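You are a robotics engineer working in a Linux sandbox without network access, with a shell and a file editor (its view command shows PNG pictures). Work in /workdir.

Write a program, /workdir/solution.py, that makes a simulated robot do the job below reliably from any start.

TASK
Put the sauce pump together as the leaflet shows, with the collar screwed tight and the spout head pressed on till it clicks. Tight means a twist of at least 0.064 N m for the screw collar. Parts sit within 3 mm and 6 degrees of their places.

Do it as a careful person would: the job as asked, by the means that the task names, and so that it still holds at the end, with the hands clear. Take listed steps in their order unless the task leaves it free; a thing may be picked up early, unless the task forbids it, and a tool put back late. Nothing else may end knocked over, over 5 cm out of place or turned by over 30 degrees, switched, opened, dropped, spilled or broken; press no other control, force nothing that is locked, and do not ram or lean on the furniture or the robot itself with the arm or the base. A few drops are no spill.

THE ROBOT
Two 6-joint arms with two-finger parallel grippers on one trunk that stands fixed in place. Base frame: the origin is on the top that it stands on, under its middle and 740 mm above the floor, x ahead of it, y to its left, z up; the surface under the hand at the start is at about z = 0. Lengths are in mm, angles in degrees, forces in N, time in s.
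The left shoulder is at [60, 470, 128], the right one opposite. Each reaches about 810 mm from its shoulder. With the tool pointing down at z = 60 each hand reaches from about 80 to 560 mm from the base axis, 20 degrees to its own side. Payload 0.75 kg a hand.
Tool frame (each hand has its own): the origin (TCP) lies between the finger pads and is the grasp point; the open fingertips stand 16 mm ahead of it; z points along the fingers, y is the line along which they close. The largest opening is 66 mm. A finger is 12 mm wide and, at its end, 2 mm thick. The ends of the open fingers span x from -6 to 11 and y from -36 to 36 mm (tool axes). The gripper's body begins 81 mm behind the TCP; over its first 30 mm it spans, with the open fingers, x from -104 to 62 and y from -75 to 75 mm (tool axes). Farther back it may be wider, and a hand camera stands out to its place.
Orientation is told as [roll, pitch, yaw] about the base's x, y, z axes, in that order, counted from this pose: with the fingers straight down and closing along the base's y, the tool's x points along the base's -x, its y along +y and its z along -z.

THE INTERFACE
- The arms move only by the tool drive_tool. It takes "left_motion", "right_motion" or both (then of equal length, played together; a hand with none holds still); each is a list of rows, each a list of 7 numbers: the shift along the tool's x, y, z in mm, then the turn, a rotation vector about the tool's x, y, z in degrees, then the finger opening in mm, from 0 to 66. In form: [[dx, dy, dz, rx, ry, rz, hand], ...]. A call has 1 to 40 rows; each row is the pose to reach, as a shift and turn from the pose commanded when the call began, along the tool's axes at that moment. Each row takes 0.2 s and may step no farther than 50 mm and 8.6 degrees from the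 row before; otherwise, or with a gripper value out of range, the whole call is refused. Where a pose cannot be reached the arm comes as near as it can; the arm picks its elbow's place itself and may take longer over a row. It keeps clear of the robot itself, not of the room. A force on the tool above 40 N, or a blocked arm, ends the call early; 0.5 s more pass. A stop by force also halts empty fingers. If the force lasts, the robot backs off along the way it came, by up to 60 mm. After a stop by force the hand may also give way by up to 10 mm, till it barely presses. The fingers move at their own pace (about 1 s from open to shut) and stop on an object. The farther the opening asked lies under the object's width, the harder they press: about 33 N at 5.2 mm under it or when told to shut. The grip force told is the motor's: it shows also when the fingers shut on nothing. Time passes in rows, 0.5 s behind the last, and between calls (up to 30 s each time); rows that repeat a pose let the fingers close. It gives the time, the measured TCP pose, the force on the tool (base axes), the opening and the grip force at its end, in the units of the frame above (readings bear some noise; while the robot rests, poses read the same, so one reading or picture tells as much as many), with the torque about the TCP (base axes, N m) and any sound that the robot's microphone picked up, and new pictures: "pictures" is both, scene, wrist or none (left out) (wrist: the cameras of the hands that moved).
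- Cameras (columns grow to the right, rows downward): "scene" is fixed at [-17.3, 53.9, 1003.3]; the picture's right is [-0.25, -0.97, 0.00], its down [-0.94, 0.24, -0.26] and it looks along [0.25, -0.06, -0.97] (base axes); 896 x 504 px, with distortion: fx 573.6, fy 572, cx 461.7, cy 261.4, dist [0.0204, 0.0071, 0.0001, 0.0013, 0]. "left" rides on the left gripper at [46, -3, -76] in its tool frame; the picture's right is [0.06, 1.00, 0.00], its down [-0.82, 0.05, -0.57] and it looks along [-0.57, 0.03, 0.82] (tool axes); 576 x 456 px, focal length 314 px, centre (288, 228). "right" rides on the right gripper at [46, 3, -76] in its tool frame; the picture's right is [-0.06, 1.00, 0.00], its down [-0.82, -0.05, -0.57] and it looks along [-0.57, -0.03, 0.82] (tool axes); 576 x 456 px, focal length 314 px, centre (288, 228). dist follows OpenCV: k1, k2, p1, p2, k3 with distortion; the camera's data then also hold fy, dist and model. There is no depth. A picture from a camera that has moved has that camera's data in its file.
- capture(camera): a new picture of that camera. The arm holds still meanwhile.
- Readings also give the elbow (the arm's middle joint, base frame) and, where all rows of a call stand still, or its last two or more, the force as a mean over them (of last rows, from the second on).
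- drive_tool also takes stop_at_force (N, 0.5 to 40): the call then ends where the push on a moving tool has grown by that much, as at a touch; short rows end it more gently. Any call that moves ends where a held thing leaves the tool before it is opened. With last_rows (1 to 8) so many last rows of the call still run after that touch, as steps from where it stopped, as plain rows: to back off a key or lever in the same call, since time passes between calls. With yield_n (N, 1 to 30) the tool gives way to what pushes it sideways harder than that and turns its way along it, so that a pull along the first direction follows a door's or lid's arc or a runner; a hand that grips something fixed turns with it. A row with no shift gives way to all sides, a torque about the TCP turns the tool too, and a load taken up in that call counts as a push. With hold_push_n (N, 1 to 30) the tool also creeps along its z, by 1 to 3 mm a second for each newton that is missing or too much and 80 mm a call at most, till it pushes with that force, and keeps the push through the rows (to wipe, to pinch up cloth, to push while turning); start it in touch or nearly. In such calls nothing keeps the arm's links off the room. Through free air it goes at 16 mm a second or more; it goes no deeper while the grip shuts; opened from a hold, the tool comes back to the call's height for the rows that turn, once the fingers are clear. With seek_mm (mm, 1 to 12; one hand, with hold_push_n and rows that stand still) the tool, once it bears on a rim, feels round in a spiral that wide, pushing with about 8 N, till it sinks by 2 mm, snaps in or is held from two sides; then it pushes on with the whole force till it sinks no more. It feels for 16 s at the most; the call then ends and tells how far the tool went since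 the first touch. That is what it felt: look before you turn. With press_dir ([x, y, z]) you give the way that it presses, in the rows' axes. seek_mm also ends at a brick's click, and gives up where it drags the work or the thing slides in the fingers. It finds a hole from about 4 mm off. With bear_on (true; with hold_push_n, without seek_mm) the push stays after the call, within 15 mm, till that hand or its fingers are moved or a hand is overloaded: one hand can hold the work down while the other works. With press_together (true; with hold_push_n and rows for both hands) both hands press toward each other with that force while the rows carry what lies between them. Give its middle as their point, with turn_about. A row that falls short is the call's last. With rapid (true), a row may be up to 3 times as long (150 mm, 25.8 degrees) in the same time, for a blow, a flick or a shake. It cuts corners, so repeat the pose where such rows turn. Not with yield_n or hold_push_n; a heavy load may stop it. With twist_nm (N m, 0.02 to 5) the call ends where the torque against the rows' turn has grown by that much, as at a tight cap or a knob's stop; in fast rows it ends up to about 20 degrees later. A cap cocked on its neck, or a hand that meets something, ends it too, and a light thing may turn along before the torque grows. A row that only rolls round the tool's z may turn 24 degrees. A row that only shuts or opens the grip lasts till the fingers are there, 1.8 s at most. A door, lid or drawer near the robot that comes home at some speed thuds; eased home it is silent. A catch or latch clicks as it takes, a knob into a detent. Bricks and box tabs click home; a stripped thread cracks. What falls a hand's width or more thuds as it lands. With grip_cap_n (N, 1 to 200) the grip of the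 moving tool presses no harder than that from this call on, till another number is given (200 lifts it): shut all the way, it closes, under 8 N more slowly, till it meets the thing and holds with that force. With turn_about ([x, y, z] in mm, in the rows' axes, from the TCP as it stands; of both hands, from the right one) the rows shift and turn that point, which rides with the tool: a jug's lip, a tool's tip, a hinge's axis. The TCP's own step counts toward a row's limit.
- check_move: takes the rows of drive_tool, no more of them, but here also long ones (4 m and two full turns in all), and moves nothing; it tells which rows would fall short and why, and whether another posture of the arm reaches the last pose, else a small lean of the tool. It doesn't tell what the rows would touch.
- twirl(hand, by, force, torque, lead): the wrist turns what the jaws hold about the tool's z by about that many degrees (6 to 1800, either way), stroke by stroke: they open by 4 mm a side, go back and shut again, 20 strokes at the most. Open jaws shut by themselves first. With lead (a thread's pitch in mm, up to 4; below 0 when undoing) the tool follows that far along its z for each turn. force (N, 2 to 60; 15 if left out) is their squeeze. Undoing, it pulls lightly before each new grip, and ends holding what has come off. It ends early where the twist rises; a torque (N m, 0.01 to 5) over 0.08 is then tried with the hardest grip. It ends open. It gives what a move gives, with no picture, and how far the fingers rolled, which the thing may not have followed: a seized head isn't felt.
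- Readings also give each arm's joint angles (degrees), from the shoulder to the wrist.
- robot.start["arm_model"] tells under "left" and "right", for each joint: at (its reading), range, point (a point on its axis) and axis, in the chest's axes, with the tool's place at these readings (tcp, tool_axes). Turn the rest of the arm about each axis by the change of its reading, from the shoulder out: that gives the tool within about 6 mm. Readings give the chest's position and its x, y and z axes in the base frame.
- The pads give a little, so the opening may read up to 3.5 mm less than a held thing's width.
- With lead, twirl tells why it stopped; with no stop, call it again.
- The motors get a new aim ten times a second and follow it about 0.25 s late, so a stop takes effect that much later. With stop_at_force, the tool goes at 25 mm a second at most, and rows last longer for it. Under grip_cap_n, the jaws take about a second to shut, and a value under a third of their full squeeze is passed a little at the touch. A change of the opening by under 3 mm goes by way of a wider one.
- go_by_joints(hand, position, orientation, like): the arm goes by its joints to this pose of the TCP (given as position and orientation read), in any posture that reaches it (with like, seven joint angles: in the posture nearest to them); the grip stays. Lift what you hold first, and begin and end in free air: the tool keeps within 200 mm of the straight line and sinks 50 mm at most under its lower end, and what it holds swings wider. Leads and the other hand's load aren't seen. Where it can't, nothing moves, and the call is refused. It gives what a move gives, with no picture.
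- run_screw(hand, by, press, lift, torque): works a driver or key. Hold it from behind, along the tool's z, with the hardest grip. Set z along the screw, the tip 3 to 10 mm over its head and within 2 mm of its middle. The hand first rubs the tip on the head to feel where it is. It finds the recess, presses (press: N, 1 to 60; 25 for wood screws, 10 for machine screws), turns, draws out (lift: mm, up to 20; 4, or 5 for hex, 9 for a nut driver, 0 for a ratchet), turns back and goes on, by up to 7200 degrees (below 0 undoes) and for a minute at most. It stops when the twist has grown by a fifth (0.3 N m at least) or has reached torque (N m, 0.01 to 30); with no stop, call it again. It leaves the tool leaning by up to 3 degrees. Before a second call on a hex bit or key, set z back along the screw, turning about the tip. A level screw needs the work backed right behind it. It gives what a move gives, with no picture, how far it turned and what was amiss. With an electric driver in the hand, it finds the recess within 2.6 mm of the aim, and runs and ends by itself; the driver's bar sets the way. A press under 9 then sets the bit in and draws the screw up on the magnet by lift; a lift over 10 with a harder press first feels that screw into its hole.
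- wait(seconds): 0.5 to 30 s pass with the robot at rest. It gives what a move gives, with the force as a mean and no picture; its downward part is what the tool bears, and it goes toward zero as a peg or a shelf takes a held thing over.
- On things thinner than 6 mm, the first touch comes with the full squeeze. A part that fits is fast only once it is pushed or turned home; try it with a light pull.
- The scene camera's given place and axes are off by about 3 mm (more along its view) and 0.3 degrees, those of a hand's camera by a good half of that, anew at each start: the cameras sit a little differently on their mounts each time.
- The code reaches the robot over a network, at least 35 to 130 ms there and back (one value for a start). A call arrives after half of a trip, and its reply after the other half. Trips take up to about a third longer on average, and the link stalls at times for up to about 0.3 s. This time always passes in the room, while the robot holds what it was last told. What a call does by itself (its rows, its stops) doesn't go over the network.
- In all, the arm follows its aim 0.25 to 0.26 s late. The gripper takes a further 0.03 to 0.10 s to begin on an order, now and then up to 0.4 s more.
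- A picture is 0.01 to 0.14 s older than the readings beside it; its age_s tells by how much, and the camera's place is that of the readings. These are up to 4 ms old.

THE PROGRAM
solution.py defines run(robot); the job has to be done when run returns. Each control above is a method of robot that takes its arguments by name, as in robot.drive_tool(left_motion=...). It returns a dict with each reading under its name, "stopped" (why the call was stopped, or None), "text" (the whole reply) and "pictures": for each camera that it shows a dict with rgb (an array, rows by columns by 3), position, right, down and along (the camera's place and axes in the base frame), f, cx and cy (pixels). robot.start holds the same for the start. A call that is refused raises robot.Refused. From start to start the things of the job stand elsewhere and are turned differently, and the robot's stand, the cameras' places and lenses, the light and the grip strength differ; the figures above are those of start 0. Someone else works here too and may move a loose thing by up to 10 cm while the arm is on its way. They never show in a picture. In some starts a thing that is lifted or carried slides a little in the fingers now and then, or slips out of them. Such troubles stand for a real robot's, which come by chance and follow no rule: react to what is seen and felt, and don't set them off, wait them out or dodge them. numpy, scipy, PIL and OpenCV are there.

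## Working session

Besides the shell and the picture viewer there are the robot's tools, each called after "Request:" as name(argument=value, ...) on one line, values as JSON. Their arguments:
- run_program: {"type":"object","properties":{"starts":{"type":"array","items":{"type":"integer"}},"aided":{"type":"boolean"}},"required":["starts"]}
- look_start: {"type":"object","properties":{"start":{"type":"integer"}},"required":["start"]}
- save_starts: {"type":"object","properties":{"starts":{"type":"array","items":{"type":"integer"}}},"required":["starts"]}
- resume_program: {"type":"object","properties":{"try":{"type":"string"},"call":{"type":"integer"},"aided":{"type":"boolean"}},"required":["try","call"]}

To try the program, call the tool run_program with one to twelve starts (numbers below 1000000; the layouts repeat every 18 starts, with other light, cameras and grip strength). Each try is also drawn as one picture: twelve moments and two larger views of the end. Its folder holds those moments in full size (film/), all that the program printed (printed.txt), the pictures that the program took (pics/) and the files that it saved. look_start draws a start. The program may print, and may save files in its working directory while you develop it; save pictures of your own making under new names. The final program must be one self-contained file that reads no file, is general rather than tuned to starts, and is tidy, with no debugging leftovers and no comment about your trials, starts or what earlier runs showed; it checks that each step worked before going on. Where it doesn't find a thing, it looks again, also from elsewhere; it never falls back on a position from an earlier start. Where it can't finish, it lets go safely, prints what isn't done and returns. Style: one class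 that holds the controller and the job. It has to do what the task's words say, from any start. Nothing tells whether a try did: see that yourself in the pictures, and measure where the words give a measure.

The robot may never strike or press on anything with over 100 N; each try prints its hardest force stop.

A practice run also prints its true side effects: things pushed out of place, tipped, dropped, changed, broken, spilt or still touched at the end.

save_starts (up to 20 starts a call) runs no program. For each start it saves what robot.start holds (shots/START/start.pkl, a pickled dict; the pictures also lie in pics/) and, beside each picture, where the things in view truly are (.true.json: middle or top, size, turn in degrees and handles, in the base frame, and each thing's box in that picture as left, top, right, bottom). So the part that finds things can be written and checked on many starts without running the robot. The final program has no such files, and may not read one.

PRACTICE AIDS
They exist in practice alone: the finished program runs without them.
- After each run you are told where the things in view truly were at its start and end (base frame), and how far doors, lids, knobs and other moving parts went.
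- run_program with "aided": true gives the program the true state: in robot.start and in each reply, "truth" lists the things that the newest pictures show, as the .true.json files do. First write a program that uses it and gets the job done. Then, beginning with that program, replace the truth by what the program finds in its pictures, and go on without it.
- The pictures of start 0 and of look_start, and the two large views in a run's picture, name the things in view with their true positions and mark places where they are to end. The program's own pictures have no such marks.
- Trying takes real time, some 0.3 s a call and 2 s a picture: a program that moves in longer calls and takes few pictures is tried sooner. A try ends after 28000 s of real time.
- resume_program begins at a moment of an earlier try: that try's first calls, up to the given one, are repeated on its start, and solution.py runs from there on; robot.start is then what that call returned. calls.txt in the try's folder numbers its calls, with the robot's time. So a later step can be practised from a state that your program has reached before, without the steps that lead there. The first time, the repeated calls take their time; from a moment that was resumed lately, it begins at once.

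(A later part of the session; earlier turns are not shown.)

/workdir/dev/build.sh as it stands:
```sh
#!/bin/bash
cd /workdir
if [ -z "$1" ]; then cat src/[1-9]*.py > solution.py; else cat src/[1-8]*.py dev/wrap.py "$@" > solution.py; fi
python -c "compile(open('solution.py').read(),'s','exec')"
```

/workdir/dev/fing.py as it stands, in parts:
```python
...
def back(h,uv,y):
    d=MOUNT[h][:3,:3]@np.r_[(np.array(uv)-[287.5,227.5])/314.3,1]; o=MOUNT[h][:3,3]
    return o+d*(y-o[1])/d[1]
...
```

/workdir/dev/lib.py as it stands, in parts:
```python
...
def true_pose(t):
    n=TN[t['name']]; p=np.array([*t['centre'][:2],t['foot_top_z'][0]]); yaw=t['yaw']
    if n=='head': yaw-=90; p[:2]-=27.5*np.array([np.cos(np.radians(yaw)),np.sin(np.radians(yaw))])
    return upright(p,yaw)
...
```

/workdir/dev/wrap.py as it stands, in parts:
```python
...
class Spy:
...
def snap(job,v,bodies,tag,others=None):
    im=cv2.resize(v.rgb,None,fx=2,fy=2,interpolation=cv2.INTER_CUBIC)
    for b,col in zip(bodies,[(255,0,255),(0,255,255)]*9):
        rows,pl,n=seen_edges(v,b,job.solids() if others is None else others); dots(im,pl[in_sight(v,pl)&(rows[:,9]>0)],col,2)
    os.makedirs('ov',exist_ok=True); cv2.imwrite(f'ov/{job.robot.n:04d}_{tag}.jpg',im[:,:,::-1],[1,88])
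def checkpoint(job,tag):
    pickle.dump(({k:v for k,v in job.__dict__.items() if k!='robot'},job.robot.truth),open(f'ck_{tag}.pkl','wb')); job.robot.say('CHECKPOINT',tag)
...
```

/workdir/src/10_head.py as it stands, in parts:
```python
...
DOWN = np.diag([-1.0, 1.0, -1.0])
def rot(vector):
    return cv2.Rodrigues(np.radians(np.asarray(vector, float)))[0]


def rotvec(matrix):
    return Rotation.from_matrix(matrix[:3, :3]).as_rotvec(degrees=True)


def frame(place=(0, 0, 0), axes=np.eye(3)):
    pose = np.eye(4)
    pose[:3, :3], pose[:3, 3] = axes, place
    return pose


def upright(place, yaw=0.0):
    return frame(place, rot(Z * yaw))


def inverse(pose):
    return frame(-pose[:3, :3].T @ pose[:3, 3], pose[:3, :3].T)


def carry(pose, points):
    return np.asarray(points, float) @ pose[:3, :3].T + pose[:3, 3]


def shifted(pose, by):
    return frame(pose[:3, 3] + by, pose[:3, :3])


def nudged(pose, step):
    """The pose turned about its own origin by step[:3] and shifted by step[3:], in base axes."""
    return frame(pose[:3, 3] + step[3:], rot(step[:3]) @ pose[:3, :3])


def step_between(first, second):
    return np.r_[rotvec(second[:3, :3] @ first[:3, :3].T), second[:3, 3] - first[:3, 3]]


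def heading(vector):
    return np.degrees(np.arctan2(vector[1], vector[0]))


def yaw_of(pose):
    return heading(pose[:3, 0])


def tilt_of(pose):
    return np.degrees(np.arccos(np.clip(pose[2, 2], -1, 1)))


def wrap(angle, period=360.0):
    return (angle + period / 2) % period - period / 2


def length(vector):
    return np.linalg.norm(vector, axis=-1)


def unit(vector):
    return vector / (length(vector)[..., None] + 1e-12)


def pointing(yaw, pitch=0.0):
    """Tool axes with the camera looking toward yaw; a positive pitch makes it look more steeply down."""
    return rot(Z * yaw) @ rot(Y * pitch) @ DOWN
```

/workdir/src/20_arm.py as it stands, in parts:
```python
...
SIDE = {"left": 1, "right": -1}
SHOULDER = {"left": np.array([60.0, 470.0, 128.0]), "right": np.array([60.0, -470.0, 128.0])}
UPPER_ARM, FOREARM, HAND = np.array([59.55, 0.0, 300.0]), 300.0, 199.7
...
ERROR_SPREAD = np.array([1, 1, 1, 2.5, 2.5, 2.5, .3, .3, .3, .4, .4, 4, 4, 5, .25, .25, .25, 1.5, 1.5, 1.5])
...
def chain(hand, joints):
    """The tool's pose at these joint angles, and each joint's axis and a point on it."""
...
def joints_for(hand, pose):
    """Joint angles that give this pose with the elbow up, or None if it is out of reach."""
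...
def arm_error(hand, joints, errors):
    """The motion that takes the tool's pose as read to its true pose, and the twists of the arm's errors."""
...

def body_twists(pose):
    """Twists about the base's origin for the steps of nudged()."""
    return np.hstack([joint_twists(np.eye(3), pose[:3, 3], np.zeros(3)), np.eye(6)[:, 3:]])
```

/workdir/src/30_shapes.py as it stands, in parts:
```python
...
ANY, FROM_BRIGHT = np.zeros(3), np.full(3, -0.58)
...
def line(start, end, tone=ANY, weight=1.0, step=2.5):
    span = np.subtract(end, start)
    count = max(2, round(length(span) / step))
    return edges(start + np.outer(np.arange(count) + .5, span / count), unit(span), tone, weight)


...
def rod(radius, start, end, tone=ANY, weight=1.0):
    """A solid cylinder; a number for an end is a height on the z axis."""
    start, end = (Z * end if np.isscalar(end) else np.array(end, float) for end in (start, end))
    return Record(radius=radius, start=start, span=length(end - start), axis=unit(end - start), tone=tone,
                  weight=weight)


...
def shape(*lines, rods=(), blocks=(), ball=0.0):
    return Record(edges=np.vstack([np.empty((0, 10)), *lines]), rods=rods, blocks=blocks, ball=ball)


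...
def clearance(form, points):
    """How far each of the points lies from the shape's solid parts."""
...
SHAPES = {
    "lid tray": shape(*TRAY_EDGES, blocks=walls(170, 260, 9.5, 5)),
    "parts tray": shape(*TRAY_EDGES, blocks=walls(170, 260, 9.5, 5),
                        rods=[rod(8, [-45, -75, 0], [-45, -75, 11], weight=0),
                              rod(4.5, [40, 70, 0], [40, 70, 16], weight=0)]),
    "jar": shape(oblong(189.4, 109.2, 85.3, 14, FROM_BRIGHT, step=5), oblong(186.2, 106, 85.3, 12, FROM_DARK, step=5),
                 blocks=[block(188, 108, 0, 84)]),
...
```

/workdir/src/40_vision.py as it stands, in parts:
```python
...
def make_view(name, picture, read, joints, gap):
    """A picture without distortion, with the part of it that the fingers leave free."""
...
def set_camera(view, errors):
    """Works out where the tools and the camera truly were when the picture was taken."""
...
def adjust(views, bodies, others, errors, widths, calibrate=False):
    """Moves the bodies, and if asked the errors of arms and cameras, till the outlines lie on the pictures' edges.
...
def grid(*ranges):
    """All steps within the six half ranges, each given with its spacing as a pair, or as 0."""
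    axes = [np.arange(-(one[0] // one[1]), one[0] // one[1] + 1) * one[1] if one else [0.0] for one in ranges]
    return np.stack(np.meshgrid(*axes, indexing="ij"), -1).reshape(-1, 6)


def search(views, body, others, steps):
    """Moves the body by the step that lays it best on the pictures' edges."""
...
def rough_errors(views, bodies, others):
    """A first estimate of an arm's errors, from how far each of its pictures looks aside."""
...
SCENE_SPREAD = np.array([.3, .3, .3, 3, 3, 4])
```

View /workdir/view/a.png

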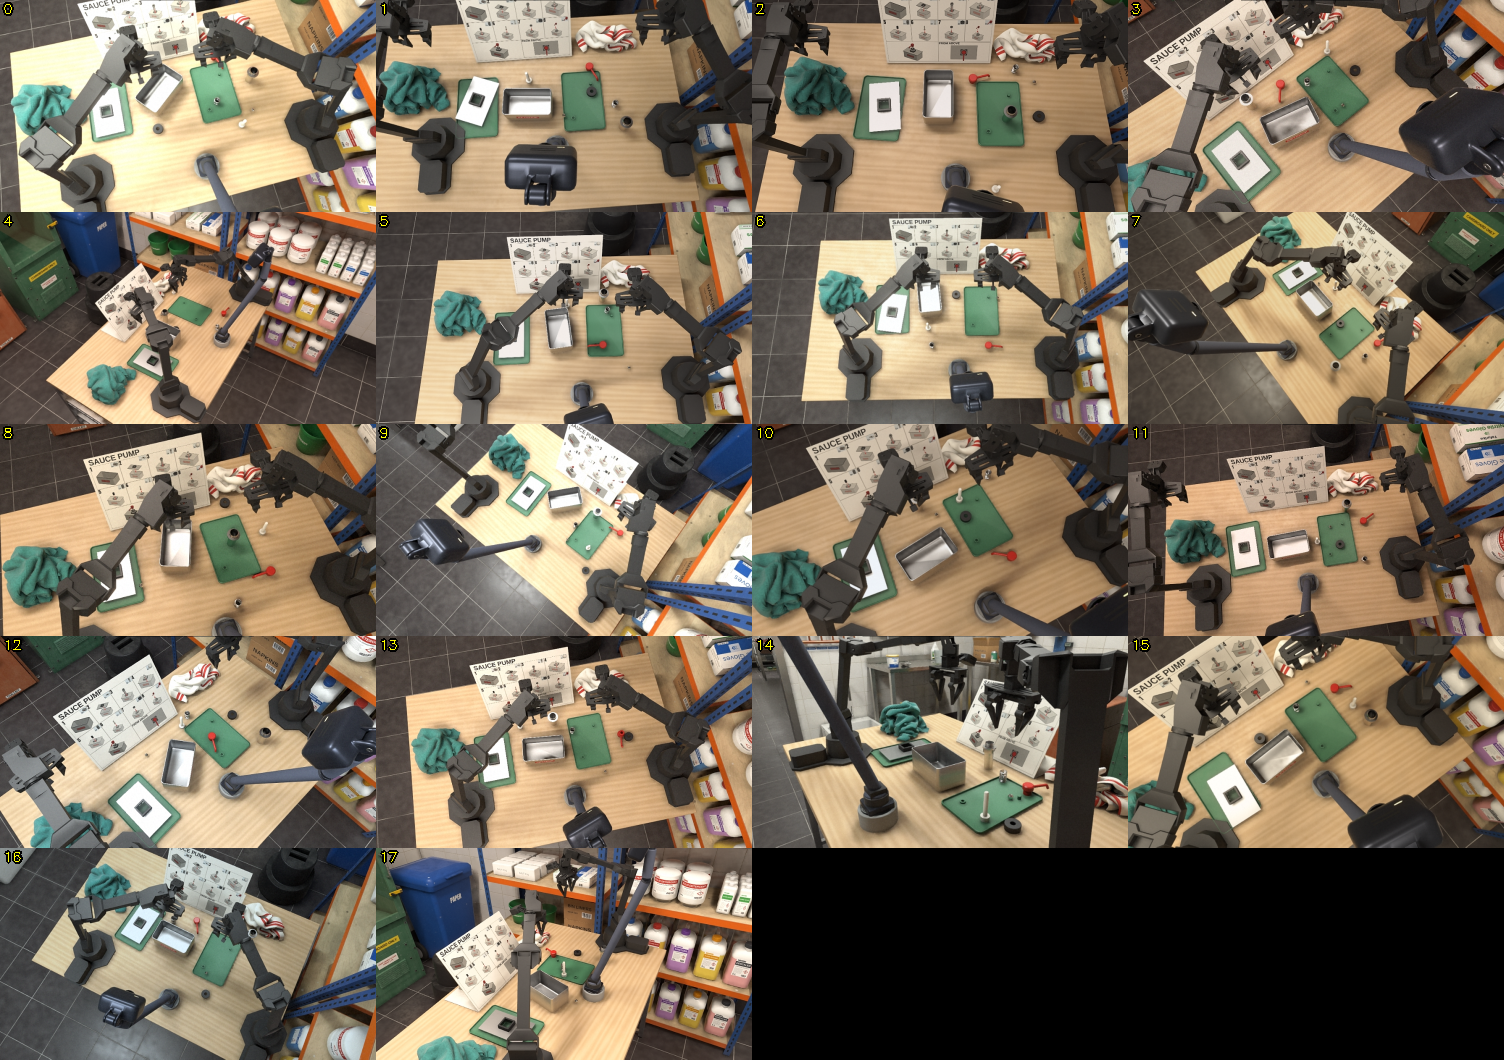

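```bash
cd /workdir; mkdir -p old; cp -r src old/src_a; python - <<'E'
s=open('src/20_arm.py').read()
i=s.index('def body_twists'); s=s[:i].rstrip()+'\n\n\n'
open('src/20_arm.py','w').write(s)
s=open('src/30_shapes.py').read()
s=s.replace('''    "jar": shape(''','''    "leaflet": shape(line([-210, -94, 1], [210, -94, 1], FROM_BRIGHT, step=8),
                     line([210, -94, 1], [210, 41, 265], step=8), line([-210, 41, 265], [-210, -94, 1], step=8),
                     blocks=[np.array([[-213, 23 * k - 98, 0], [213, 97, 45 * k + 45]]) for k in range(6)]),
    "stand": shape(blocks=[np.array([[-300, -32, 0], [32, 32, 600]])],
                   rods=[rod(50, 0, 70)] + [rod(radius, place * [1, 1, 0], place * [1, 1, 0] + height * Z)
                                            for place in SHOULDER.values() for radius, height in ((102, 22), (58, 175))]),
    "jar": shape(''')
open('src/30_shapes.py','w').write(s)
E
cat > src/50_job.py <<'E'
# ---------------------------------------------------------------- the hands and the job's measures

# What the joints' commands must lead by: always, and in the direction in which they move.
SAG = np.array([0, -.95, -.4, 0, -.12, 0])
FRICTION = np.array([.2, .65, .45, .25, .25, .15])
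RUN_UP = np.array([.6, -.9, -.7, .7, .8, .7])
LOWEST_JOINTS, HIGHEST_JOINTS = np.array([-165, -90, 22, -100, 8, -168]), np.array([165, 66, 160, 100, 120, 168])
ELBOW_OVERHANG = 78.0
PARK = {hand: frame([300, 440 * side, 260], pointing(0)) for hand, side in SIDE.items()}
OTHER = {"left": "right", "right": "left"}
OPEN = 66.0

# The hand as balls in tool axes (x, y, z, radius); a finger's y counts from its inner face.
FINGER_BALLS = np.array([[0, 1, 14.5, 1.6], [7.3, 1, 14.5, 1.6], [-1, 3.5, 7, 3.5], [7, 3.5, 7, 3.5], [-3, 6, -2, 5],
                         [7, 6, -2, 5], [-7, 11, -14, 8], [8, 11, -14, 8], [-12, 15, -30, 11], [11, 15, -30, 11],
                         [-15, 19, -48, 14], [14, 19, -48, 14], [0, 20, -68, 16]])
PALM_BALLS = np.array([[0, y, -88, 22] for y in range(-60, 61, 24)] + [[50, 0, -82, 15], [32, 0, -84, 10]]
                      + [[x, y, z, 22] for x, z in ((-92, -116), (-65, -125)) for y in (-12, 12)]
                      + [[0, 0, z, 42] for z in (-125, -165, -205)])
PINCH = np.array([3.6, 0, 9.0])

# Where a part may be pinched: height on its axis, width there, and the tool's leans from that axis.
# The first way is the one in which it is fitted, with no more than the fit's lean.
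PINCHES = {"lid": [(21.5, 49.6, (0, 10, 20))],
           "barrel": [(95.5, 31, (0, 12, 25)), (50, 32, (45, 60))],
           "ball": [(9.5, 16, (0, 15, 30, 45))],
           "spring": [(27, 24.6, (0, 12, 25)), (22, 24.6, (45, 60))],
           "plunger": [(68, 11.6, (0, 12, 25)), (40, 11.6, (45, 60))],
           "collar": [(10, 42, (0, 15, 30))],
           "head": [(23, 33.7, (0, 12, 25))]}

# The parts in the leaflet's order: what each goes on, the height of its foot on that, and its turns that fit;
# then, counted from that seat, the heights at which it enters and at which the hand lets it go.
FITS = {"lid": Record(base="jar", seat=77, turns=(0, 180), entry=8, release=0, lean=10),
        "barrel": Record(base="lid", seat=-53, turns=range(0, 360, 30), entry=82, release=0, lean=12),
        "ball": Record(base="barrel", seat=12, turns=range(0, 360, 30), entry=90, release=90, lean=30),
        "spring": Record(base="barrel", seat=28, turns=range(0, 360, 30), entry=74, release=59, lean=12),
        "plunger": Record(base="barrel", seat=64, turns=range(0, 360, 30), entry=38, release=0, lean=12),
        "collar": Record(base="plunger", seat=25, turns=range(0, 360, 30), entry=61, release=7, lean=0),
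        "head": Record(base="plunger", seat=71.3, turns=(-90,), entry=15, release=0, lean=12)}
SQUARE_DEPTH, THREAD_PITCH, TIGHT_TWIST = 15.0, 3.0, .12
HOPS = [0 * X] + [radius * rot(Z * turn) @ X for radius, first in ((1.6, 0), (3.2, 30))
                  for turn in first + np.array([0, 180, 60, 240, 120, 300])]
STANDING, FREE, HELD = (.1, .1, 3, 5, 5, 1), (3, 3, 3, 3, 3, 3), (.7, 1, 1, .7, .4, .7)


def within_limits(joints):
    """Whether the arm can take these joint angles with its elbow still over the table."""
    if joints is None or (joints < LOWEST_JOINTS).any() or (joints > HIGHEST_JOINTS).any():
        return False
    swing, shoulder = np.radians(joints[:2])
    return (UPPER_ARM[0] * np.cos(shoulder) + UPPER_ARM[2] * np.sin(shoulder)) * np.sin(swing) > -ELBOW_OVERHANG


def looking_at(point, yaw, pitch, distance):
    """The tool's pose from which the hand's camera sees the point between the fingertips."""
    axes = pointing(yaw, pitch)
    return frame(point - axes @ (np.array([46, 0, -76]) + distance * unit(np.array([-.5, 0, .87]))), axes)


def hand_balls(gap):
    finger = FINGER_BALLS + [0, gap / 2, 0, 0]
    return np.vstack([np.stack([finger, finger * [1, -1, 1, 1]], 1).reshape(-1, 4), PALM_BALLS])


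def hand_bottom(pose):
    balls = hand_balls(OPEN)
    return (carry(pose, balls[:, :3])[:, 2] - balls[:, 3]).min()


def extremes(form, pose):
    """The lowest and the highest point of a shape in this pose."""
    heights = [carry(pose, form.ball * Z)[2] + side * form.ball for side in (1, -1)] * bool(form.ball)
    for low, high in form.blocks:
        reach = abs(pose[2, :3]) @ (high - low) / 2
        heights += [carry(pose, (low + high) / 2)[2] + side * reach for side in (1, -1)]
    for part in form.rods:
        reach = part.radius * np.sqrt(max(0.0, 1 - (pose[2, :3] @ part.axis) ** 2))
        heights += [carry(pose, part.start + part.axis * along)[2] + side * reach
                    for along in (0, part.span) for side in (1, -1)]
    return min(heights), max(heights)


def backed(pose, distance):
    return shifted(pose, -distance * pose[:3, 2])


def body_of(name, pose, spread=(.1, .1, 3, 5, 5, .3)):
    return Record(name=name, shape=SHAPES[name], pose=pose, guess=pose, spread=np.array(spread, float), hand=None,
                  match=0.0, seen=0.0, lost=False)


class PumpJob:
    """The controller and the job.  A step that goes wrong raises RuntimeError, and is then begun anew."""

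    def __init__(self, robot):
        self.robot = robot
        self.errors = {"left": 0 * ERROR_SPREAD, "right": 0 * ERROR_SPREAD, "scene": 0 * SCENE_SPREAD}
        self.things, self.fixtures, self.built = {}, {"stand": body_of("stand", frame())}, ["jar"]
        self.heard, self.failed_grasps = "", []
        self.note(robot.start)
        self.command = dict(self.read)
        self.goal = dict(self.joints)
        self.way = {hand: np.zeros(6) for hand in SIDE}
        self.trim = {hand: np.zeros(6) for hand in SIDE}
        self.opening = {hand: OPEN for hand in SIDE}

    # ------------------------------------------------------------ readings and pictures

    def note(self, reply):
        self.reply = reply
        self.heard += str(reply.get("heard") or "")
        self.read = {hand: frame(reply[hand + "_position"], Rotation.from_euler(
            "xyz", reply[hand + "_orientation"], degrees=True).as_matrix() @ DOWN) for hand in SIDE}
        self.joints = {hand: np.array(reply[hand + "_joint angles"], float)[[0, 1, 3, 4, 5, 6]] for hand in SIDE}
        return reply

    def tool(self, hand):
        return arm_error(hand, self.joints[hand], self.errors[hand])[0] @ self.read[hand]

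    def gap(self, hand):
        return self.reply[hand + "_finger_gap"]

    def look(self, camera):
        if camera in SIDE:
            reply, gap = self.drive(camera, self.leading(camera, [self.goal[camera]]), "wrist"), self.gap(camera)
        else:
            reply, gap = self.robot.capture(camera=camera), None
        view = make_view(camera, reply["pictures"][camera], self.read, self.joints, gap)
        set_camera(view, self.errors)
        return view

    def held(self, hand):
        return next((body for body in self.things.values() if body.hand == hand), None)

    def world_pose(self, body):
        return self.tool(body.hand) @ body.pose if body.hand else body.pose

    def solids(self):
        return [body for body in self.things.values() if "tray" not in body.name and not body.lost]

    # ------------------------------------------------------------ moving

    def joints_to(self, hand, pose):
        """The readings at which the tool truly has this pose, or None if the arm can't take it."""
        joints = joints_for(hand, shifted(pose, -25 * unit(pose[:3, 3] - SHOULDER[hand])))
        for _ in range(3):
            if joints is not None:
                joints = joints_for(hand, inverse(arm_error(hand, joints, self.errors[hand])[0]) @ pose)
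        return joints if within_limits(joints) else None

    def reach(self, hand, pose):
        joints = self.joints_to(hand, pose)
        if joints is None:
            raise RuntimeError("a pose was out of reach")
        return joints

    def restart_from_readings(self, hand):
        self.command[hand], self.goal[hand], self.way[hand] = self.read[hand], self.joints[hand], np.zeros(6)

    def drive(self, hand, commands, pictures="none", **options):
        """Plays commanded joint angles, one row each or more where the step is long."""
        poses = [self.command[hand]]
        for joints in commands:
            last, step = poses[-1], step_between(poses[-1], chain(hand, joints)[0])
            count = int(max(length(step[:3]) / 8, length(step[3:]) / 46)) + 1
            poses += [nudged(last, step * k / count) for k in range(1, count + 1)]
        for first in range(1, len(poses), 40):
            steps = [inverse(self.command[hand]) @ pose for pose in poses[first:first + 40]]
            rows = [[*step[:3, 3].tolist(), *rotvec(step).tolist(), self.opening[hand]] for step in steps]
            self.note(self.robot.drive_tool(**{hand + "_motion": rows}, pictures=pictures, **options))
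            self.command[hand] = poses[first + len(rows) - 1]
            if self.reply["stopped"]:
                self.restart_from_readings(hand)
                raise RuntimeError(self.reply["stopped"])
        return self.reply

    def leading(self, hand, path):
        """The commands that make the joints follow this path against their friction."""
        commands = []
        for joints in path:
            change = (joints - self.goal[hand]) / .06
            self.way[hand] = (self.way[hand] + change * (abs(change) > .15)).clip(-1, 1)
            self.goal[hand] = joints
            commands.append(joints + SAG + self.trim[hand] + FRICTION * self.way[hand])
        return commands

    def line_to(self, hand, start, end, pace):
        """Joint angles along a straight line of the tool, at most pace mm apart."""
        first, last = chain(hand, start)[0][:3, 3], chain(hand, end)[0][:3, 3]
        count = int(max(length(last - first) / pace, length(end - start) / min(6.0, pace / 2))) + 1
        path = []
        for share in np.arange(1, count) / count:
            between = start + share * (end - start)
            straight = joints_for(hand, frame(first + share * (last - first), chain(hand, between)[0][:3, :3]))
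            path.append(straight if within_limits(straight) and abs(straight - between).max() < 40 else between)
        return path + [end]

    def move(self, hand, *poses, pace=32.0):
        """Takes the tool along straight lines through these poses."""
        path = [self.goal[hand]]
        for pose in poses:
            path += self.line_to(hand, path[-1], self.reach(hand, pose), pace)
        self.drive(hand, self.leading(hand, path[1:] + path[-1:]))

    def settle(self, hand, pose, tolerance=.5):
        """Brings the tool exactly to a pose in free air; each try comes from a little above and aside."""
        end = self.reach(hand, pose)
        for _ in range(4):
            path = self.line_to(hand, self.goal[hand], end + RUN_UP, 25)
            commands = self.leading(hand, path + [end + RUN_UP * share for share in (1, .7, .4, .15, 0, 0)])
            self.way[hand][[0, 3, 5]] = 0
            self.drive(hand, commands + self.leading(hand, [end]))
            miss = step_between(self.tool(hand), pose)
            miss = max(length(miss[3:5]), abs(miss[5]) / 2, length(miss[:3]))
            if miss < tolerance:
                return
            self.trim[hand] = (self.trim[hand] + .9 * (end - self.joints[hand])).clip(-1.5, 1.5)
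        if miss > 3:
            self.trim[hand] = np.zeros(6)
            raise RuntimeError("the hand didn't get to its pose")

    def grip(self, hand, opening):
        self.opening[hand] = float(min(opening, OPEN))
        self.drive(hand, self.leading(hand, [self.goal[hand]]))

    def ceiling(self, start, end):
        """The height above which nothing stands between two places, even if a loose part was moved meanwhile."""
        way = np.linspace(start[:2], end[:2], 20)
        return max([105.0 * ("barrel" not in self.things), 40.0]
                   + [extremes(body.shape, body.pose)[1] for body in self.solids() if not body.hand
                      and (body.name not in self.built or length(way - body.pose[:2, 3]).min() < 190)])

    def climb(self, hand, pose, height):
        """Poses from this one up to a height: straight up where the arm can, and away from the camera's pole."""
        poses = [pose]
        while poses[-1][2, 3] < height - 3:
            up = shifted(poses[-1], Z * min(30.0, height - poses[-1][2, 3]))
            outward = (up[:3, 3] - SHOULDER[hand]) * [1, 1, 0]
            aside = (shifted(up, unit(outward) * np.sign(350 - length(outward)) * by) for by in range(0, 160, 6))
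            poses.append(next((one for one in aside if self.joints_to(hand, one) is not None), up))
        clear = shifted(poses[-1], X * (150 - poses[-1][0, 3]))
        return poses + [clear] * bool(length(poses[-1][:2, 3]) < 150 and self.joints_to(hand, clear) is not None)

    def go_over(self, hand, pose):
        """Goes up till hand and load clear everything, across, and down to the pose."""
        here, load = chain(hand, self.goal[hand])[0], self.held(hand)
        here = arm_error(hand, self.goal[hand], self.errors[hand])[0] @ here
        hanging = max(one[2, 3] - min(hand_bottom(one), extremes(load.shape, one @ load.pose)[0] if load else np.inf)
                      for one in (here, pose))
        height = self.ceiling(here[:3, 3], pose[:3, 3]) + 20 + hanging
        self.move(hand, *self.climb(hand, here, height)[1:], *self.climb(hand, pose, height)[::-1])

    def park(self, hand):
        if length(self.tool(hand)[:3, 3] - PARK[hand][:3, 3]) > 50:
            self.go_over(hand, PARK[hand])

    # ------------------------------------------------------------ planning

    def floor_at(self, place):
        """The height of what a part stands on here."""
        trays = [body for body in self.things.values() if "tray" in body.name]
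        return 4.0 * any((abs(carry(inverse(tray.pose), place)[:2]) < [83, 128]).all() for tray in trays)

    def room(self, poses, gap, without=()):
        """The least room that the hand has in these poses, counted more strictly for its bulky parts."""
        balls = hand_balls(gap)
        centres = np.array([carry(pose, balls[:, :3]) for pose in poses])
        margins = balls[:, 3] + (-balls[:, 2] / 12).clip(0, 6)
        rooms = [20 * ((centres[..., 2] - margins).min() - self.floor_at(poses[0][:3, 3]))]
        for body in (*self.things.values(), *self.fixtures.values()):
            if body.name not in without and not body.hand and not body.lost:
                gaps = clearance(body.shape, carry(inverse(body.pose), centres)) - margins
                rooms.append(gaps.min() * (2 if "tray" in body.name else 1))
        return min(rooms)

    def strain(self, hand, pose):
        """A cost for how awkward a pose is for the arm; infinite where it can't take it."""
        joints = joints_for(hand, pose)
        if joints is None or not 45 < joints[2] < 115 or joints[4] > 105:
            joints = self.joints_to(hand, pose)
        if not within_limits(joints) or joints[2] < 27 or abs(joints[5]) > 160:
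            return np.inf
        return (max(0.0, 50 - joints[2]) / 14) ** 2 + (joints[5] / 110) ** 4 + (joints[3] / 50) ** 2

    def grasps(self, part, most_lean):
        """Ways to take a part with the jaws level: the tool's pose in the part's frame, the width, a cost."""
        for height, width, leans in PINCHES[part.name]:
            for lean in {side * one for one in leans for side in (1, -1) if one <= most_lean}:
                for turn in range(0, 360, 90 if part.name == "lid" else 15):
                    grasp = frame(height * Z, pointing(turn, lean)) @ frame(-PINCH)
                    taking = part.pose @ grasp
                    if abs(taking[2, 1]) > .3 or taking[2, 2] > -.45 or part.name == "head" and abs(wrap(turn, 180)) > 45:
                        continue
                    failures = sum(length(step_between(taking, other)) < 25 for other in self.failed_grasps)
                    yield grasp, width, abs(lean) / 8 + 10 * abs(taking[2, 1]) + 5 * failures

    def plan(self, part, goals, most_lean, headroom):
        """The easiest hand, grasp and goal with which to take a part to one of the goals, or None."""
        best, options = Record(cost=100.0, hand=None), []
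        for grasp, width, cost in self.grasps(part, most_lean):
            for hand in SIDE:
                strain = self.strain(hand, part.pose @ grasp) + self.strain(hand, backed(part.pose @ grasp, 45))
                options.append((cost + strain, hand, grasp, width))
        for cost, hand, grasp, width in sorted(options, key=lambda option: option[0]):
            if cost >= best.cost:
                break
            way = [backed(part.pose @ grasp, back) for back in (0, 20, 45)]
            way += [shifted(way[-1], Z * up) for up in (30, 60, 100)]
            spare, room = max(((spare, self.room(way, min(OPEN, width + spare), [part.name])) for spare in (22, 14, 8)),
                              key=lambda one: min(one[1], 8) + one[0] / 5)
            if room < .5:
                continue
            cost += (22 - spare) / 5 + 12 / (room + .5)
            for goal, extra in goals:
                if cost + extra < best.cost and length(goal[:2, 3] - SHOULDER[hand][:2]) < 680:
                    way = [goal @ grasp, shifted(goal @ grasp, Z * headroom), backed(goal @ grasp, 45)]
                    total = cost + extra + self.strain(hand, way[1])
                    if total < best.cost and self.strain(hand, way[0]) + self.strain(hand, way[2]) < np.inf:
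                        total += 12 / max(.01, self.room(way, width + 14, [part.name, *self.built * (headroom > 0)]))
                        if total < best.cost:
                            best = Record(cost=total, hand=hand, grasp=grasp, goal=goal, width=width, spare=spare)
        return best if best.hand else None

    def free_spots(self, part):
        """The roomiest places to stand a part on that both arms reach, each with a cost."""
        spots = np.array([[x, y, 0.0] for x in range(110, 420, 10) for y in range(-100, 110, 10)])
        spots[:, 2] = [self.floor_at(spot) for spot in spots]
        worth = np.full(len(spots), 70.0)
        for other in (*self.things.values(), *self.fixtures.values()):
            if other is not part and not other.lost:
                gaps = clearance(other.shape, carry(inverse(self.world_pose(other)), spots + 5 * Z))
                worth = np.minimum(worth, 3 * (gaps - 22) if "tray" in other.name else gaps - 20)
        farthest = np.max([length(spots[:, :2] - SHOULDER[hand][:2]) for hand in SIDE], 0)
        worth -= .8 * (farthest - 515).clip(0)
        for _ in range(6):
            spot = spots[worth.argmax()]
            yield spot, (70 - worth.max()) / 12
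            worth[length(spots - spot) < 35] = -np.inf

E
cat > src/60_find.py <<'E'
    # ------------------------------------------------------------ getting to know the table

    def view_from(self, hands, point, yaw, pitch, distance):
        """A picture of a point from about this direction, with the hand that gets there most easily, or None."""
        options, top = [], self.ceiling(point, point) + 12
        for turn in range(-180, 180, 20):
            for lean in (0, -15, 15, -30, -45):
                poses = (looking_at(point, yaw + turn, pitch + lean, distance + more) for more in (0, 30, 60, 100, 150))
                pose = next((pose for pose in poses if hand_bottom(pose) > top), None)
                for hand in hands if pose is not None else ():
                    cost = abs(turn) / 30 + abs(lean) / 12 + self.strain(hand, pose) / 2
                    options.append((cost, hand, pose))
        for cost, hand, pose in sorted(options, key=lambda option: option[0]):
            if cost < np.inf and self.room([pose], OPEN) > 20 and self.joints_to(hand, pose) is not None:
                self.park(OTHER[hand])
                self.opening[hand] = OPEN
                self.go_over(hand, pose)
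                return self.look(hand)
        return None

    def survey(self):
        jar, lid, tray = (self.things[name].pose[:3, 3] for name in ("jar", "lid", "parts tray"))
        jar = jar + 60 * Z
        targets = {"left": [(lid, -20, 25, 260), (lid, -110, 5, 240), (jar, -130, 20, 240), (jar, -40, 0, 240),
                            (jar, 40, 10, 240), (jar, -70, 30, 260)],
                   "right": [(tray - 90 * Y, 0, 25, 280), (tray - 60 * X, 120, 15, 260), (tray + 60 * Y, 60, 25, 280),
                             (tray + 60 * X, -30, 10, 260), (tray, 30, -10, 280), (jar, 60, -10, 260)]}
        views = [self.view_from([hand], *target) for hand in SIDE for target in targets[hand]]
        return [view for view in views if view]

    def calibrate(self, views):
        large = [self.things[name] for name in ("jar", "lid", "lid tray", "parts tray")]
        for hand in SIDE:
            self.errors[hand] = rough_errors([view for view in views if view.name == hand], large, large[:2])
        for view in views:
            set_camera(view, self.errors)
        adjust(views, large, large[:2], self.errors, (6, 5, 4, 3, 2, 1.5, 1, 1), True)

    def refine(self, views, bodies, spread, steps=None):
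        """Fits bodies to these pictures, after a search over steps for the first of them."""
        if steps is not None:
            search(views, bodies[0], self.solids(), steps)
        for body in bodies:
            body.guess, body.spread = body.pose, np.array(spread, float)
        adjust(views, bodies, self.solids(), self.errors, (3, 2, 1.5, 1, 1))

E
cat > src/70_steps.py <<'E'
    # ------------------------------------------------------------ taking and setting down

    def sight(self, views, part, reach):
        """Measures a loose part from close by; it counts as lost if it isn't about where it was."""
        before, spread = part.pose, STANDING if tilt_of(part.pose) < 2 else FREE
        self.refine(views, [part], spread, grid(0, 0, 0, (reach, 1), (reach, 1), 0))
        if part.match < .4:
            part.pose, part.lost = before, True
            raise RuntimeError(f"the {part.name} wasn't where it had been")
        if length(part.pose[:3, 3] - before[:3, 3]) > 12:
            raise RuntimeError(f"the {part.name} had been moved")

    def check_hold(self, part, view):
        """Notices whether the part has left the fingers or slid down in them."""
        if abs(self.gap(part.hand) + 1 - part.width) > 4:
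            raise RuntimeError(f"the {part.name} wasn't held")
        if part.name != "ball":
            before = part.pose
            search([view], part, self.solids(), np.outer(range(13), [0, 0, 0, *-view.tools[part.hand][2, :3]]))
            if length(part.pose[:3, 3] - before[:3, 3]) < 2.5:
                part.pose = before
            self.refine([view], [part], HELD)

    def take(self, part, plan):
        hand = plan.hand
        self.park(OTHER[hand])
        self.opening[hand] = min(OPEN, plan.width + plan.spare)
        self.failed_grasps.append(part.pose @ plan.grasp)
        self.go_over(hand, backed(part.pose @ plan.grasp, 45))
        views = [self.look(hand)]
        self.sight(views, part, 25)
        self.settle(hand, backed(part.pose @ plan.grasp, 22), 1.5)
        views.append(self.look(hand))
        self.sight(views, part, 0)
        self.settle(hand, backed(part.pose @ plan.grasp, 22), .8)
        self.move(hand, part.pose @ plan.grasp, pace=8)
        self.sight([self.look(hand)], part, 0)
        self.grip(hand, 0)
        part.pose, part.hand, part.width = inverse(self.tool(hand)) @ part.pose, hand, plan.width
        pinch = carry(part.pose @ plan.grasp, PINCH)
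        squared = rot(np.degrees(np.cross(part.pose[:3, 2], -Y * part.pose[1, 2])))
        if part.name == "lid":
            squared = rot(Z * -wrap(yaw_of(part.pose), 90)) @ squared
        part.pose = frame(pinch * [1, 0, 1], squared) @ frame(-pinch) @ part.pose
        here = self.tool(hand)
        self.move(hand, shifted(here, 12 * Z), shifted(here, 30 * Z), pace=8)
        self.check_hold(part, self.look(hand))
        self.failed_grasps.pop()

    def holding_at(self, part, goal, height):
        return shifted(goal, Z * height) @ inverse(part.pose)

    def height_over(self, part, goal):
        return self.world_pose(part)[2, 3] - goal[2, 3]

    def lower(self, part, goal, height, lowest, press=4.0):
        """Lowers a held part over the goal till the hand trails by press mm; gives the height that it got to."""
        while height > lowest:
            before, height = self.height_over(part, goal), max(lowest, height - 4)
            self.move(part.hand, self.holding_at(part, goal, height), pace=5)
            reached = self.height_over(part, goal)
            if reached - height > press and before - reached < 1.5:
                break
        return self.height_over(part, goal)

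    def release(self, part, spare=14.0):
        """Stops pressing, opens the fingers and draws them back."""
        hand, here = part.hand, self.tool(part.hand)
        self.goal[hand] = self.joints[hand]
        self.grip(hand, 0)
        part.pose, part.hand = self.world_pose(part), None
        self.grip(hand, part.width + spare)
        self.move(hand, backed(here, 20), backed(here, 40), pace=8)

    def set_down(self, part, goal):
        hand = part.hand
        self.go_over(hand, self.holding_at(part, goal, 24))
        self.settle(hand, self.holding_at(part, goal, 14), 1.5)
        self.check_hold(part, self.look(hand))
        if self.lower(part, goal, 14, -8, 3) > 8:
            raise RuntimeError(f"something was in the {part.name}'s way")
        self.release(part)
        part.pose = upright([*part.pose[:2, 3], goal[2, 3]], yaw_of(part.pose))
        self.sight([self.look(hand)], part, 8)

    def seat(self, name, turn):
        """Where a part's foot belongs; the turn counts from the jar's."""
        fit = FITS[name]
        base = self.things[fit.base].pose
        mouth = carry(base, Z * (fit.seat + fit.entry))
        if name == "collar":
            mouth = (mouth + self.things["barrel"].pose[:3, 3]) / 2
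        return upright([*mouth[:2], base[2, 3] + fit.seat], yaw_of(self.things["jar"].pose) + turn)

    def plan_fit(self, part):
        fit = FITS[part.name]
        goals = [(shifted(self.seat(part.name, turn), Z * fit.release), 0) for turn in fit.turns]
        return self.plan(part, goals, fit.lean, fit.entry - fit.release + 12)

    def fetch(self, part):
        """Takes a part so that it can be fitted, after standing it in a better place if need be; gives its turn."""
        plan = self.plan_fit(part)
        if plan is None or plan.cost > 25:
            goals = []
            for spot, cost in self.free_spots(part):
                for yaws in ((0, 180), (60, 240), (120, 300)) if part.name == "head" else (range(0, 360, 30),):
                    onward = self.plan_fit(Record(name=part.name, pose=upright(spot, yaws[0])))
                    goals += [(upright(spot, yaw), cost + onward.cost) for yaw in yaws if onward]
            aside = self.plan(part, goals, 90, 0)
            if aside and (plan is None or aside.cost < plan.cost):
                self.take(part, aside)
                self.set_down(part, aside.goal)
                plan = self.plan_fit(part)
        if plan is None:
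            part.lost = True
            raise RuntimeError(f"no way was found to take the {part.name}")
        self.take(part, plan)
        return yaw_of(plan.goal) - yaw_of(self.things["jar"].pose)

    # ------------------------------------------------------------ fitting

    def sight_pump(self, views):
        """Measures what has been built so far; the jar and the parts in it go where the lid is seen."""
        lid, before = self.things["lid"], self.things["lid"].pose
        self.refine(views, [lid], (.3, .3, 2, 3, 3, 1), grid(0, 0, (4, 2), (8, 1), (8, 1), 0))
        if lid.match < .35:
            lid.pose, self.things["jar"].lost = before, True
            raise RuntimeError("the jar wasn't where it had been")
        for name in set(self.built) - {"lid"}:
            self.things[name].pose = lid.pose @ inverse(before) @ self.things[name].pose
        tops = [self.things[name] for name in ("barrel", "plunger") if name in self.built]
        if tops:
            self.refine(views, tops, (.4, .4, .1, 1.2, 1.2, .5))

    def line_up(self, part, turn):
        """Holds the part over its place, after a look past it at what it goes on."""
        hand, entry, views = part.hand, FITS[part.name].entry, []
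        for height, aside in ((entry + 20, 26), (entry + 10, 0)):
            pose = self.holding_at(part, self.seat(part.name, turn), height)
            ways = [shifted(pose, unit(pose[:3, 0] * [1, 1, 0]) * -aside * share) for share in (1, .5, 0)]
            pose = next((one for one in ways if self.joints_to(hand, one) is not None), None)
            if pose is not None:
                if not views:
                    self.go_over(hand, pose)
                self.settle(hand, pose, 1.5)
                views.append(self.look(hand))
                self.check_hold(part, views[-1])
                if part.name != "lid":
                    self.sight_pump(views)

    def turn_in(self, part, goal, height):
        """Turns the barrel on the socket's rim till its square drops in; gives its pose and height then."""
        way = np.sign(self.joints[part.hand][5]) * -SIDE[part.hand] or 1
        for _ in range(33):
            goal = goal @ upright(0 * Z, 3 * way)
            self.move(part.hand, self.holding_at(part, goal, height - 6), pace=8)
            if self.height_over(part, goal) < height - 2.5:
                return goal, self.lower(part, goal, height - 6, -10)
        return goal, height

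    def insert(self, part, turn):
        """Lowers a held part into its place; where it lands on a rim, it is lifted and tried a little aside."""
        hand, fit = part.hand, FITS[part.name]
        dropped = part.name in ("ball", "spring")
        height = fit.entry + 10
        for hop in HOPS:
            goal = shifted(self.seat(part.name, turn), hop)
            if height > fit.entry:
                self.settle(hand, self.holding_at(part, goal, height), .5)
            else:
                self.move(hand, self.holding_at(part, goal, height), pace=4)
            height = self.lower(part, goal, height, fit.release - 10 * (not dropped))
            if part.name == "head" and height < fit.entry - 6 and "snap" not in self.heard:
                height = self.lower(part, goal, height - 4, -25, 22)
            if part.name == "barrel" and abs(height - SQUARE_DEPTH) < 6:
                goal, height = self.turn_in(part, goal, height)
                turn = yaw_of(goal) - yaw_of(self.things["jar"].pose)
            if height > fit.release + 3 and "snap" not in self.heard:
                self.check_hold(part, self.look(hand))
                height = self.height_over(part, goal)
            if height < fit.release - 6:
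                break
            if height < fit.release + 3.5 or "snap" in self.heard:
                return
            height += 7
            self.move(hand, self.holding_at(part, goal, height), pace=5)
        self.things["jar"].lost = True
        raise RuntimeError(f"the {part.name} didn't go into its place")

    def screw_on(self, hand, collar):
        """Twirls the collar down its thread till the wrist feels the twist rise."""
        self.refine([self.look(hand)], [collar], (.5, .5, .1, 2, 2, 2))
        self.grip(hand, OPEN)
        pose = frame(collar.pose[:3, 3] + 19 * Z, pointing(yaw_of(self.tool(hand)) + 180))
        pose = pose @ frame(axes=rot(Z * SIDE[hand] * self.joints[hand][5]))
        self.settle(hand, shifted(pose, 22 * Z), .6)
        self.move(hand, pose, pace=8)
        self.note(self.robot.twirl(hand=hand, by=1080, force=10, torque=TIGHT_TWIST, lead=THREAD_PITCH))
        tight = "twist" in (self.reply["stopped"] or "")
        self.restart_from_readings(hand)
        self.move(hand, shifted(self.tool(hand), 25 * Z), shifted(self.tool(hand), 62 * Z), pace=12)
        self.note(self.robot.go_by_joints(hand=hand, position=self.reply[hand + "_position"], orientation=self.reply[
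            hand + "_orientation"], like=self.reply[hand + "_joint angles"]))
        return tight

E
cat > dev/m3.py <<'E'
def tr(job,n):
    t=job.robot.truth.get(n)
    return f"{n}:{t['centre']} z{t['foot_top_z']} yaw{t['yaw']} tilt{t['tilt']}" if t else n+':?'
def feel(job,h): return f"F{np.array(job.reply[h+'_ft_force'])} gap{job.gap(h)}"
def traced(name,after):
    f=getattr(PumpJob,name)
    def g(self,*a,**k):
        t=time.process_time(); r=f(self,*a,**k); self.dt=time.process_time()-t; after(self,r,*a,**k); return r
    setattr(PumpJob,name,g)
_refine=PumpJob.refine
def refine(self,views,bodies,spread,steps=None):
    old=[b.pose for b in bodies]; _refine(self,views,bodies,spread,steps); who=sys._getframe(1).f_code.co_name
    for b,o in zip(bodies,old):
        w=self.world_pose(b); self.robot.say(' ',who,b.name,'by',step_between(o,b.pose).round(1),'m%.2f s%.0f'%(b.match,b.seen),'at',w[:3,3].round(1),'yaw%.0f tilt%.1f'%(yaw_of(w),tilt_of(w)),('in %s'%b.pose[:3,3].round(1)) if b.hand else '',tr(self,b.name))
    snap(self,views[-1],bodies,who+'_'+bodies[0].name)
PumpJob.refine=refine
traced('plan',lambda s,r,p,g,l,h: hasattr(p,'shape') and s.robot.say('plan',p.name,'none' if r is None else (r.hand,round(r.cost,1),r.spare,s.joints_to(r.hand,p.pose@r.grasp),r.goal[:3,3].round()),'t%.1f'%s.dt))
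traced('lower',lambda s,r,p,g,h,l,*a: s.robot.say('lower',p.name,'from %.1f to %.1f'%(h,r),'off',(s.world_pose(p)[:2,3]-g[:2,3]).round(1),feel(s,p.hand)))
traced('turn_in',lambda s,r,p,g,h: s.robot.say('turn_in','%.0f deg'%wrap(yaw_of(r[0])-yaw_of(g)),'%.1f -> %.1f'%(h,r[1])))
traced('screw_on',lambda s,r,*a: s.robot.say('screw_on',r))
traced('calibrate',lambda s,r,V: s.robot.say('cal',len(V),'t%.1f'%s.dt,*[(n,step_between(b.guess,b.pose)[2:5].round(1),round(b.match,2)) for n,b in s.things.items() if n in('jar','lid','lid tray','parts tray')]))
def safe(f):
    def run(robot):
        job=PumpJob(Spy(robot))
        try: f(job)
        except Exception: job.robot.say(traceback.format_exc()); print(traceback.format_exc()[-300:])
    return run
E
cat > dev/x9.py <<'E'
def truth_things(job,names=None):
    for n,t in job.robot.truth.items():
        if n in SHAPES and (names is None or n in names): job.things[n]=body_of(n,true_pose(t))
def peek(job,tag):
    b=job.things['barrel']; p=carry(b.pose,102*Z)
    for yaw in (0,-40,-80,40):
        ax=pointing(heading(p-SHOULDER['left'])+yaw,15); pose=frame(p+Z*125-ax@[46,0,-76],ax)
        if job.joints_to('left',pose) is not None:
            job.opening['left']=66.; job.move('left',pose); v=job.look('left'); snap(job,v,[],'peek_'+tag); return
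@safe
def run(job):
    say=job.robot.say; T=job.things
    for h in SIDE: job.park(h)
    sc=job.look('scene'); truth_things(job,('jar','lid','lid tray','parts tray'))
    t=job.robot.truth.get('sauce pump leaflet')
    if t: job.fixtures['leaflet']=body_of('leaflet',upright([*t['centre'][:2],0],t['yaw']))
    V=job.survey(); job.calibrate(V+[sc]); truth_things(job,[n for n in FITS if n!='lid'])
    for n in FITS:
        if n not in T: print('unseen',n); return
    checkpoint(job,'cal'); out=[]
    for n in FITS:
        part=T[n]
        for attempt in range(4):
            try:
                if part.lost:
                    for yaw in (0,90): job.view_from(list(SIDE),part.pose[:3,3]*[1,1,0],heading(part.pose[:3,3]-SHOULDER['left' if part.pose[1,3]>0 else 'right'])+yaw,15,260)
                    for h in SIDE: job.park(h)
                    job.look('scene'); t=job.robot.truth[n]; say('refound',tr(job,n))
                    if n!='ball' and t['tilt']>10 or t['foot_top_z'][0]>15: print(*out,'| END',tr(job,n)); return
                    part.pose=true_pose(t) if n!='ball' else upright(np.array(t['centre'])-8*Z); part.lost=False
                if n=='head' and job.robot.truth[n]['tilt']>10: print(*out,'| END',tr(job,n)); return
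                turn=job.fetch(part); h=part.hand; job.line_up(part,turn); job.heard=''; job.insert(part,turn)
                job.release(part,10 if n in('ball','spring') else 14)
                if n=='collar': job.screw_on(h,part)
                seat=job.seat(n,turn); v=job.look(h)
                if n in('ball','spring'): part.pose=seat
                else: job.refine([v],[part],(1,1,2,2,2,3),grid(0,0,0,0,0,(10,1))); say('seated',n,(part.pose[:3,3]-seat[:3,3]).round(1))
                if n=='lid': part.pose=part.pose@upright(0*Z,180*(abs(wrap(turn))>90))
                job.built.append(n)
                if n in('barrel','ball','spring'): peek(job,n)
                say('DONE',tr(job,n),job.heard); out.append(f"{n}@{job.robot.truth[n]['foot_top_z'][0]}"); checkpoint(job,n)
                break
            except RuntimeError as e:
                say('SETBACK',n,e,tr(job,n)); out.append(f'[{n}: {str(e)[:70]}]')
                if T['jar'].lost: print(*out,'| END jar',tr(job,'jar')); return
                h=part.hand
                if h and job.gap(h)>part.width-5: print(*out,'| END holding'); return
                if h: part.pose=job.world_pose(part); part.hand=None; part.lost=True; job.grip(h,40)
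        else: break
    for h in SIDE: job.park(h)
    print(*out)
E
dev/build.sh dev/m3.py dev/x9.py
```

```text
(no output)
```

Request:
run_program(starts=[2,5], aided=true)

```text
start 2: the program ran to its end; ended at 444 s after 240 calls; force stops 0; side effects: none; picture: runs/019_start2/film.png
truly, at the start (base frame, mm): sauce jar middle [298.0, 61.0, 43.0], turned 0.0 degrees; pump lid middle [273.0, 268.0, 19.0], turned 6.0 degrees; pump barrel middle [225.0, -194.0, 55.0], turned -130.0 degrees; valve ball middle [379.0, -315.0, 8.0], turned 74.0 degrees; pump spring middle [431.0, -242.0, 18.0], turned -178.0 degrees; plunger middle [-33.0, -139.0, 43.0], turned 51.0 degrees; screw collar middle [234.0, -318.0, 9.0], turned -28.0 degrees; spout head middle [393.0, -98.0, 17.0], turned 15.0 degrees; teal t-shirt middle [332.0, 533.0, 44.0], its own corners (two of the hem, then the upper outer ends) [[238.0, 525.0, 3.0], [342.0, 551.0, 2.0], [251.0, 404.0, 12.0], [263.0, 592.0, 1.0]], the middle of its top edge [442.0, 501.0, 5.0], 12% lying open; green lid tray middle [271.0, 285.0, 5.0], turned -94.0 degrees; green parts tray middle [250.0, -170.0, 8.0], turned -90.0 degrees; glass cloth middle [527.0, -307.0, 27.0], its own corners [[489.0, -350.0, 1.0], [498.0, -436.0, 6.0], [562.0, -335.0, 1.0], [472.0, -190.0, 11.0]], 17% lying open
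truly, at the end (base frame, mm): sauce jar middle [298.0, 61.0, 43.0], turned 0.0 degrees; pump lid middle [298.0, 61.0, 92.0], turned 0.0 degrees; pump barrel middle [299.0, 60.0, 75.0], turned 180.0 degrees; pump spring middle [431.0, -242.0, 18.0], turned -178.0 degrees; plunger middle [-33.0, -139.0, 43.0], turned 51.0 degrees; screw collar middle [234.0, -318.0, 9.0], turned -28.0 degrees; spout head middle [393.0, -98.0, 17.0], turned 15.0 degrees; teal t-shirt middle [332.0, 533.0, 44.0], its own corners (two of the hem, then the upper outer ends) [[238.0, 525.0, 3.0], [342.0, 551.0, 2.0], [251.0, 404.0, 12.0], [263.0, 592.0, 1.0]], the middle of its top edge [442.0, 501.0, 5.0], 12% lying open; glass cloth middle [527.0, -307.0, 27.0], its own corners [[489.0, -350.0, 1.0], [498.0, -436.0, 6.0], [562.0, -335.0, 1.0], [472.0, -190.0, 11.0]], 17% lying open; green parts tray middle [250.0, -170.0, 8.0], turned -90.0 degrees; green lid tray middle [271.0, 285.0, 5.0], turned -94.0 degrees
lid@77.0 barrel@24.0 [ball: the ball wasn't where it had been] ball@26.0 [spring: the spring wasn't where it had been] [spring: the spring wasn't where it had been] [spring: the spring wasn't where it had been] [spring: the spring wasn't where it had been]

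start 5: the program ran to its end; ended at 475 s after 240 calls; force stops 0; side effects: none; picture: runs/019_start5/film.png
truly, at the start (base frame, mm): sauce jar middle [292.0, 97.0, 43.0], turned 7.0 degrees; pump lid middle [273.0, 322.0, 19.0], turned 1.0 degrees; pump barrel middle [457.0, -119.0, 51.0], turned 19.0 degrees; valve ball middle [114.0, -221.0, 8.0], turned -177.0 degrees; pump spring middle [395.0, -139.0, 22.0], turned 116.0 degrees; plunger middle [430.0, 56.0, 43.0], turned -103.0 degrees; screw collar middle [442.0, -258.0, 9.0], turned 53.0 degrees; spout head middle [220.0, -80.0, 21.0], turned -178.0 degrees; sauce pump leaflet middle [600.0, 100.0, 133.0], turned -90.0 degrees; green parts tray middle [300.0, -120.0, 8.0], turned -90.0 degrees; green lid tray middle [273.0, 322.0, 5.0], turned -89.0 degrees; glass cloth middle [578.0, -256.0, 27.0], its own corners [[540.0, -300.0, 1.0], [548.0, -385.0, 6.0], [612.0, -285.0, 1.0], [522.0, -140.0, 11.0]], 17% lying open
truly, at the end (base frame, mm): sauce jar middle [292.0, 97.0, 43.0], turned 7.0 degrees; pump lid middle [291.0, 96.0, 92.0], turned 7.0 degrees; pump barrel middle [291.0, 96.0, 75.0], turned 7.0 degrees; pump spring middle [132.0, -10.0, 18.0], turned 139.0 degrees; plunger middle [430.0, 56.0, 43.0], turned -103.0 degrees; screw collar middle [442.0, -258.0, 9.0], turned 53.0 degrees; spout head middle [220.0, -80.0, 21.0], turned -178.0 degrees; teal t-shirt middle [382.0, 583.0, 44.0], its own corners (two of the hem, then the upper outer ends) [[288.0, 575.0, 3.0], [392.0, 601.0, 2.0], [301.0, 454.0, 12.0], [313.0, 642.0, 1.0]], the middle of its top edge [492.0, 551.0, 5.0], 12% lying open; green lid tray middle [273.0, 322.0, 5.0], turned -89.0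 degrees; detergent capsule middle [121.0, -722.0, 296.0], turned 180.0 degrees; box of nitrile gloves middle [480.0, -800.0, 241.0], turned 90.0 degrees; glass cloth middle [578.0, -256.0, 27.0], its own corners [[540.0, -300.0, 1.0], [548.0, -385.0, 6.0], [612.0, -285.0, 1.0], [522.0, -140.0, 11.0]], 17% lying open; green parts tray middle [300.0, -120.0, 8.0], turned -90.0 degrees; detergent capsule middle [-33.0, -722.0, 296.0], turned -179.0 degrees
lid@77.0 barrel@24.0 [ball: a pose was out of reach] ball@24.0 [spring: the spring wasn't where it had been] [spring: the hand didn't get to its pose] [spring: the spring wasn't where it had been] [spring: the hand didn't get to its pose]
```

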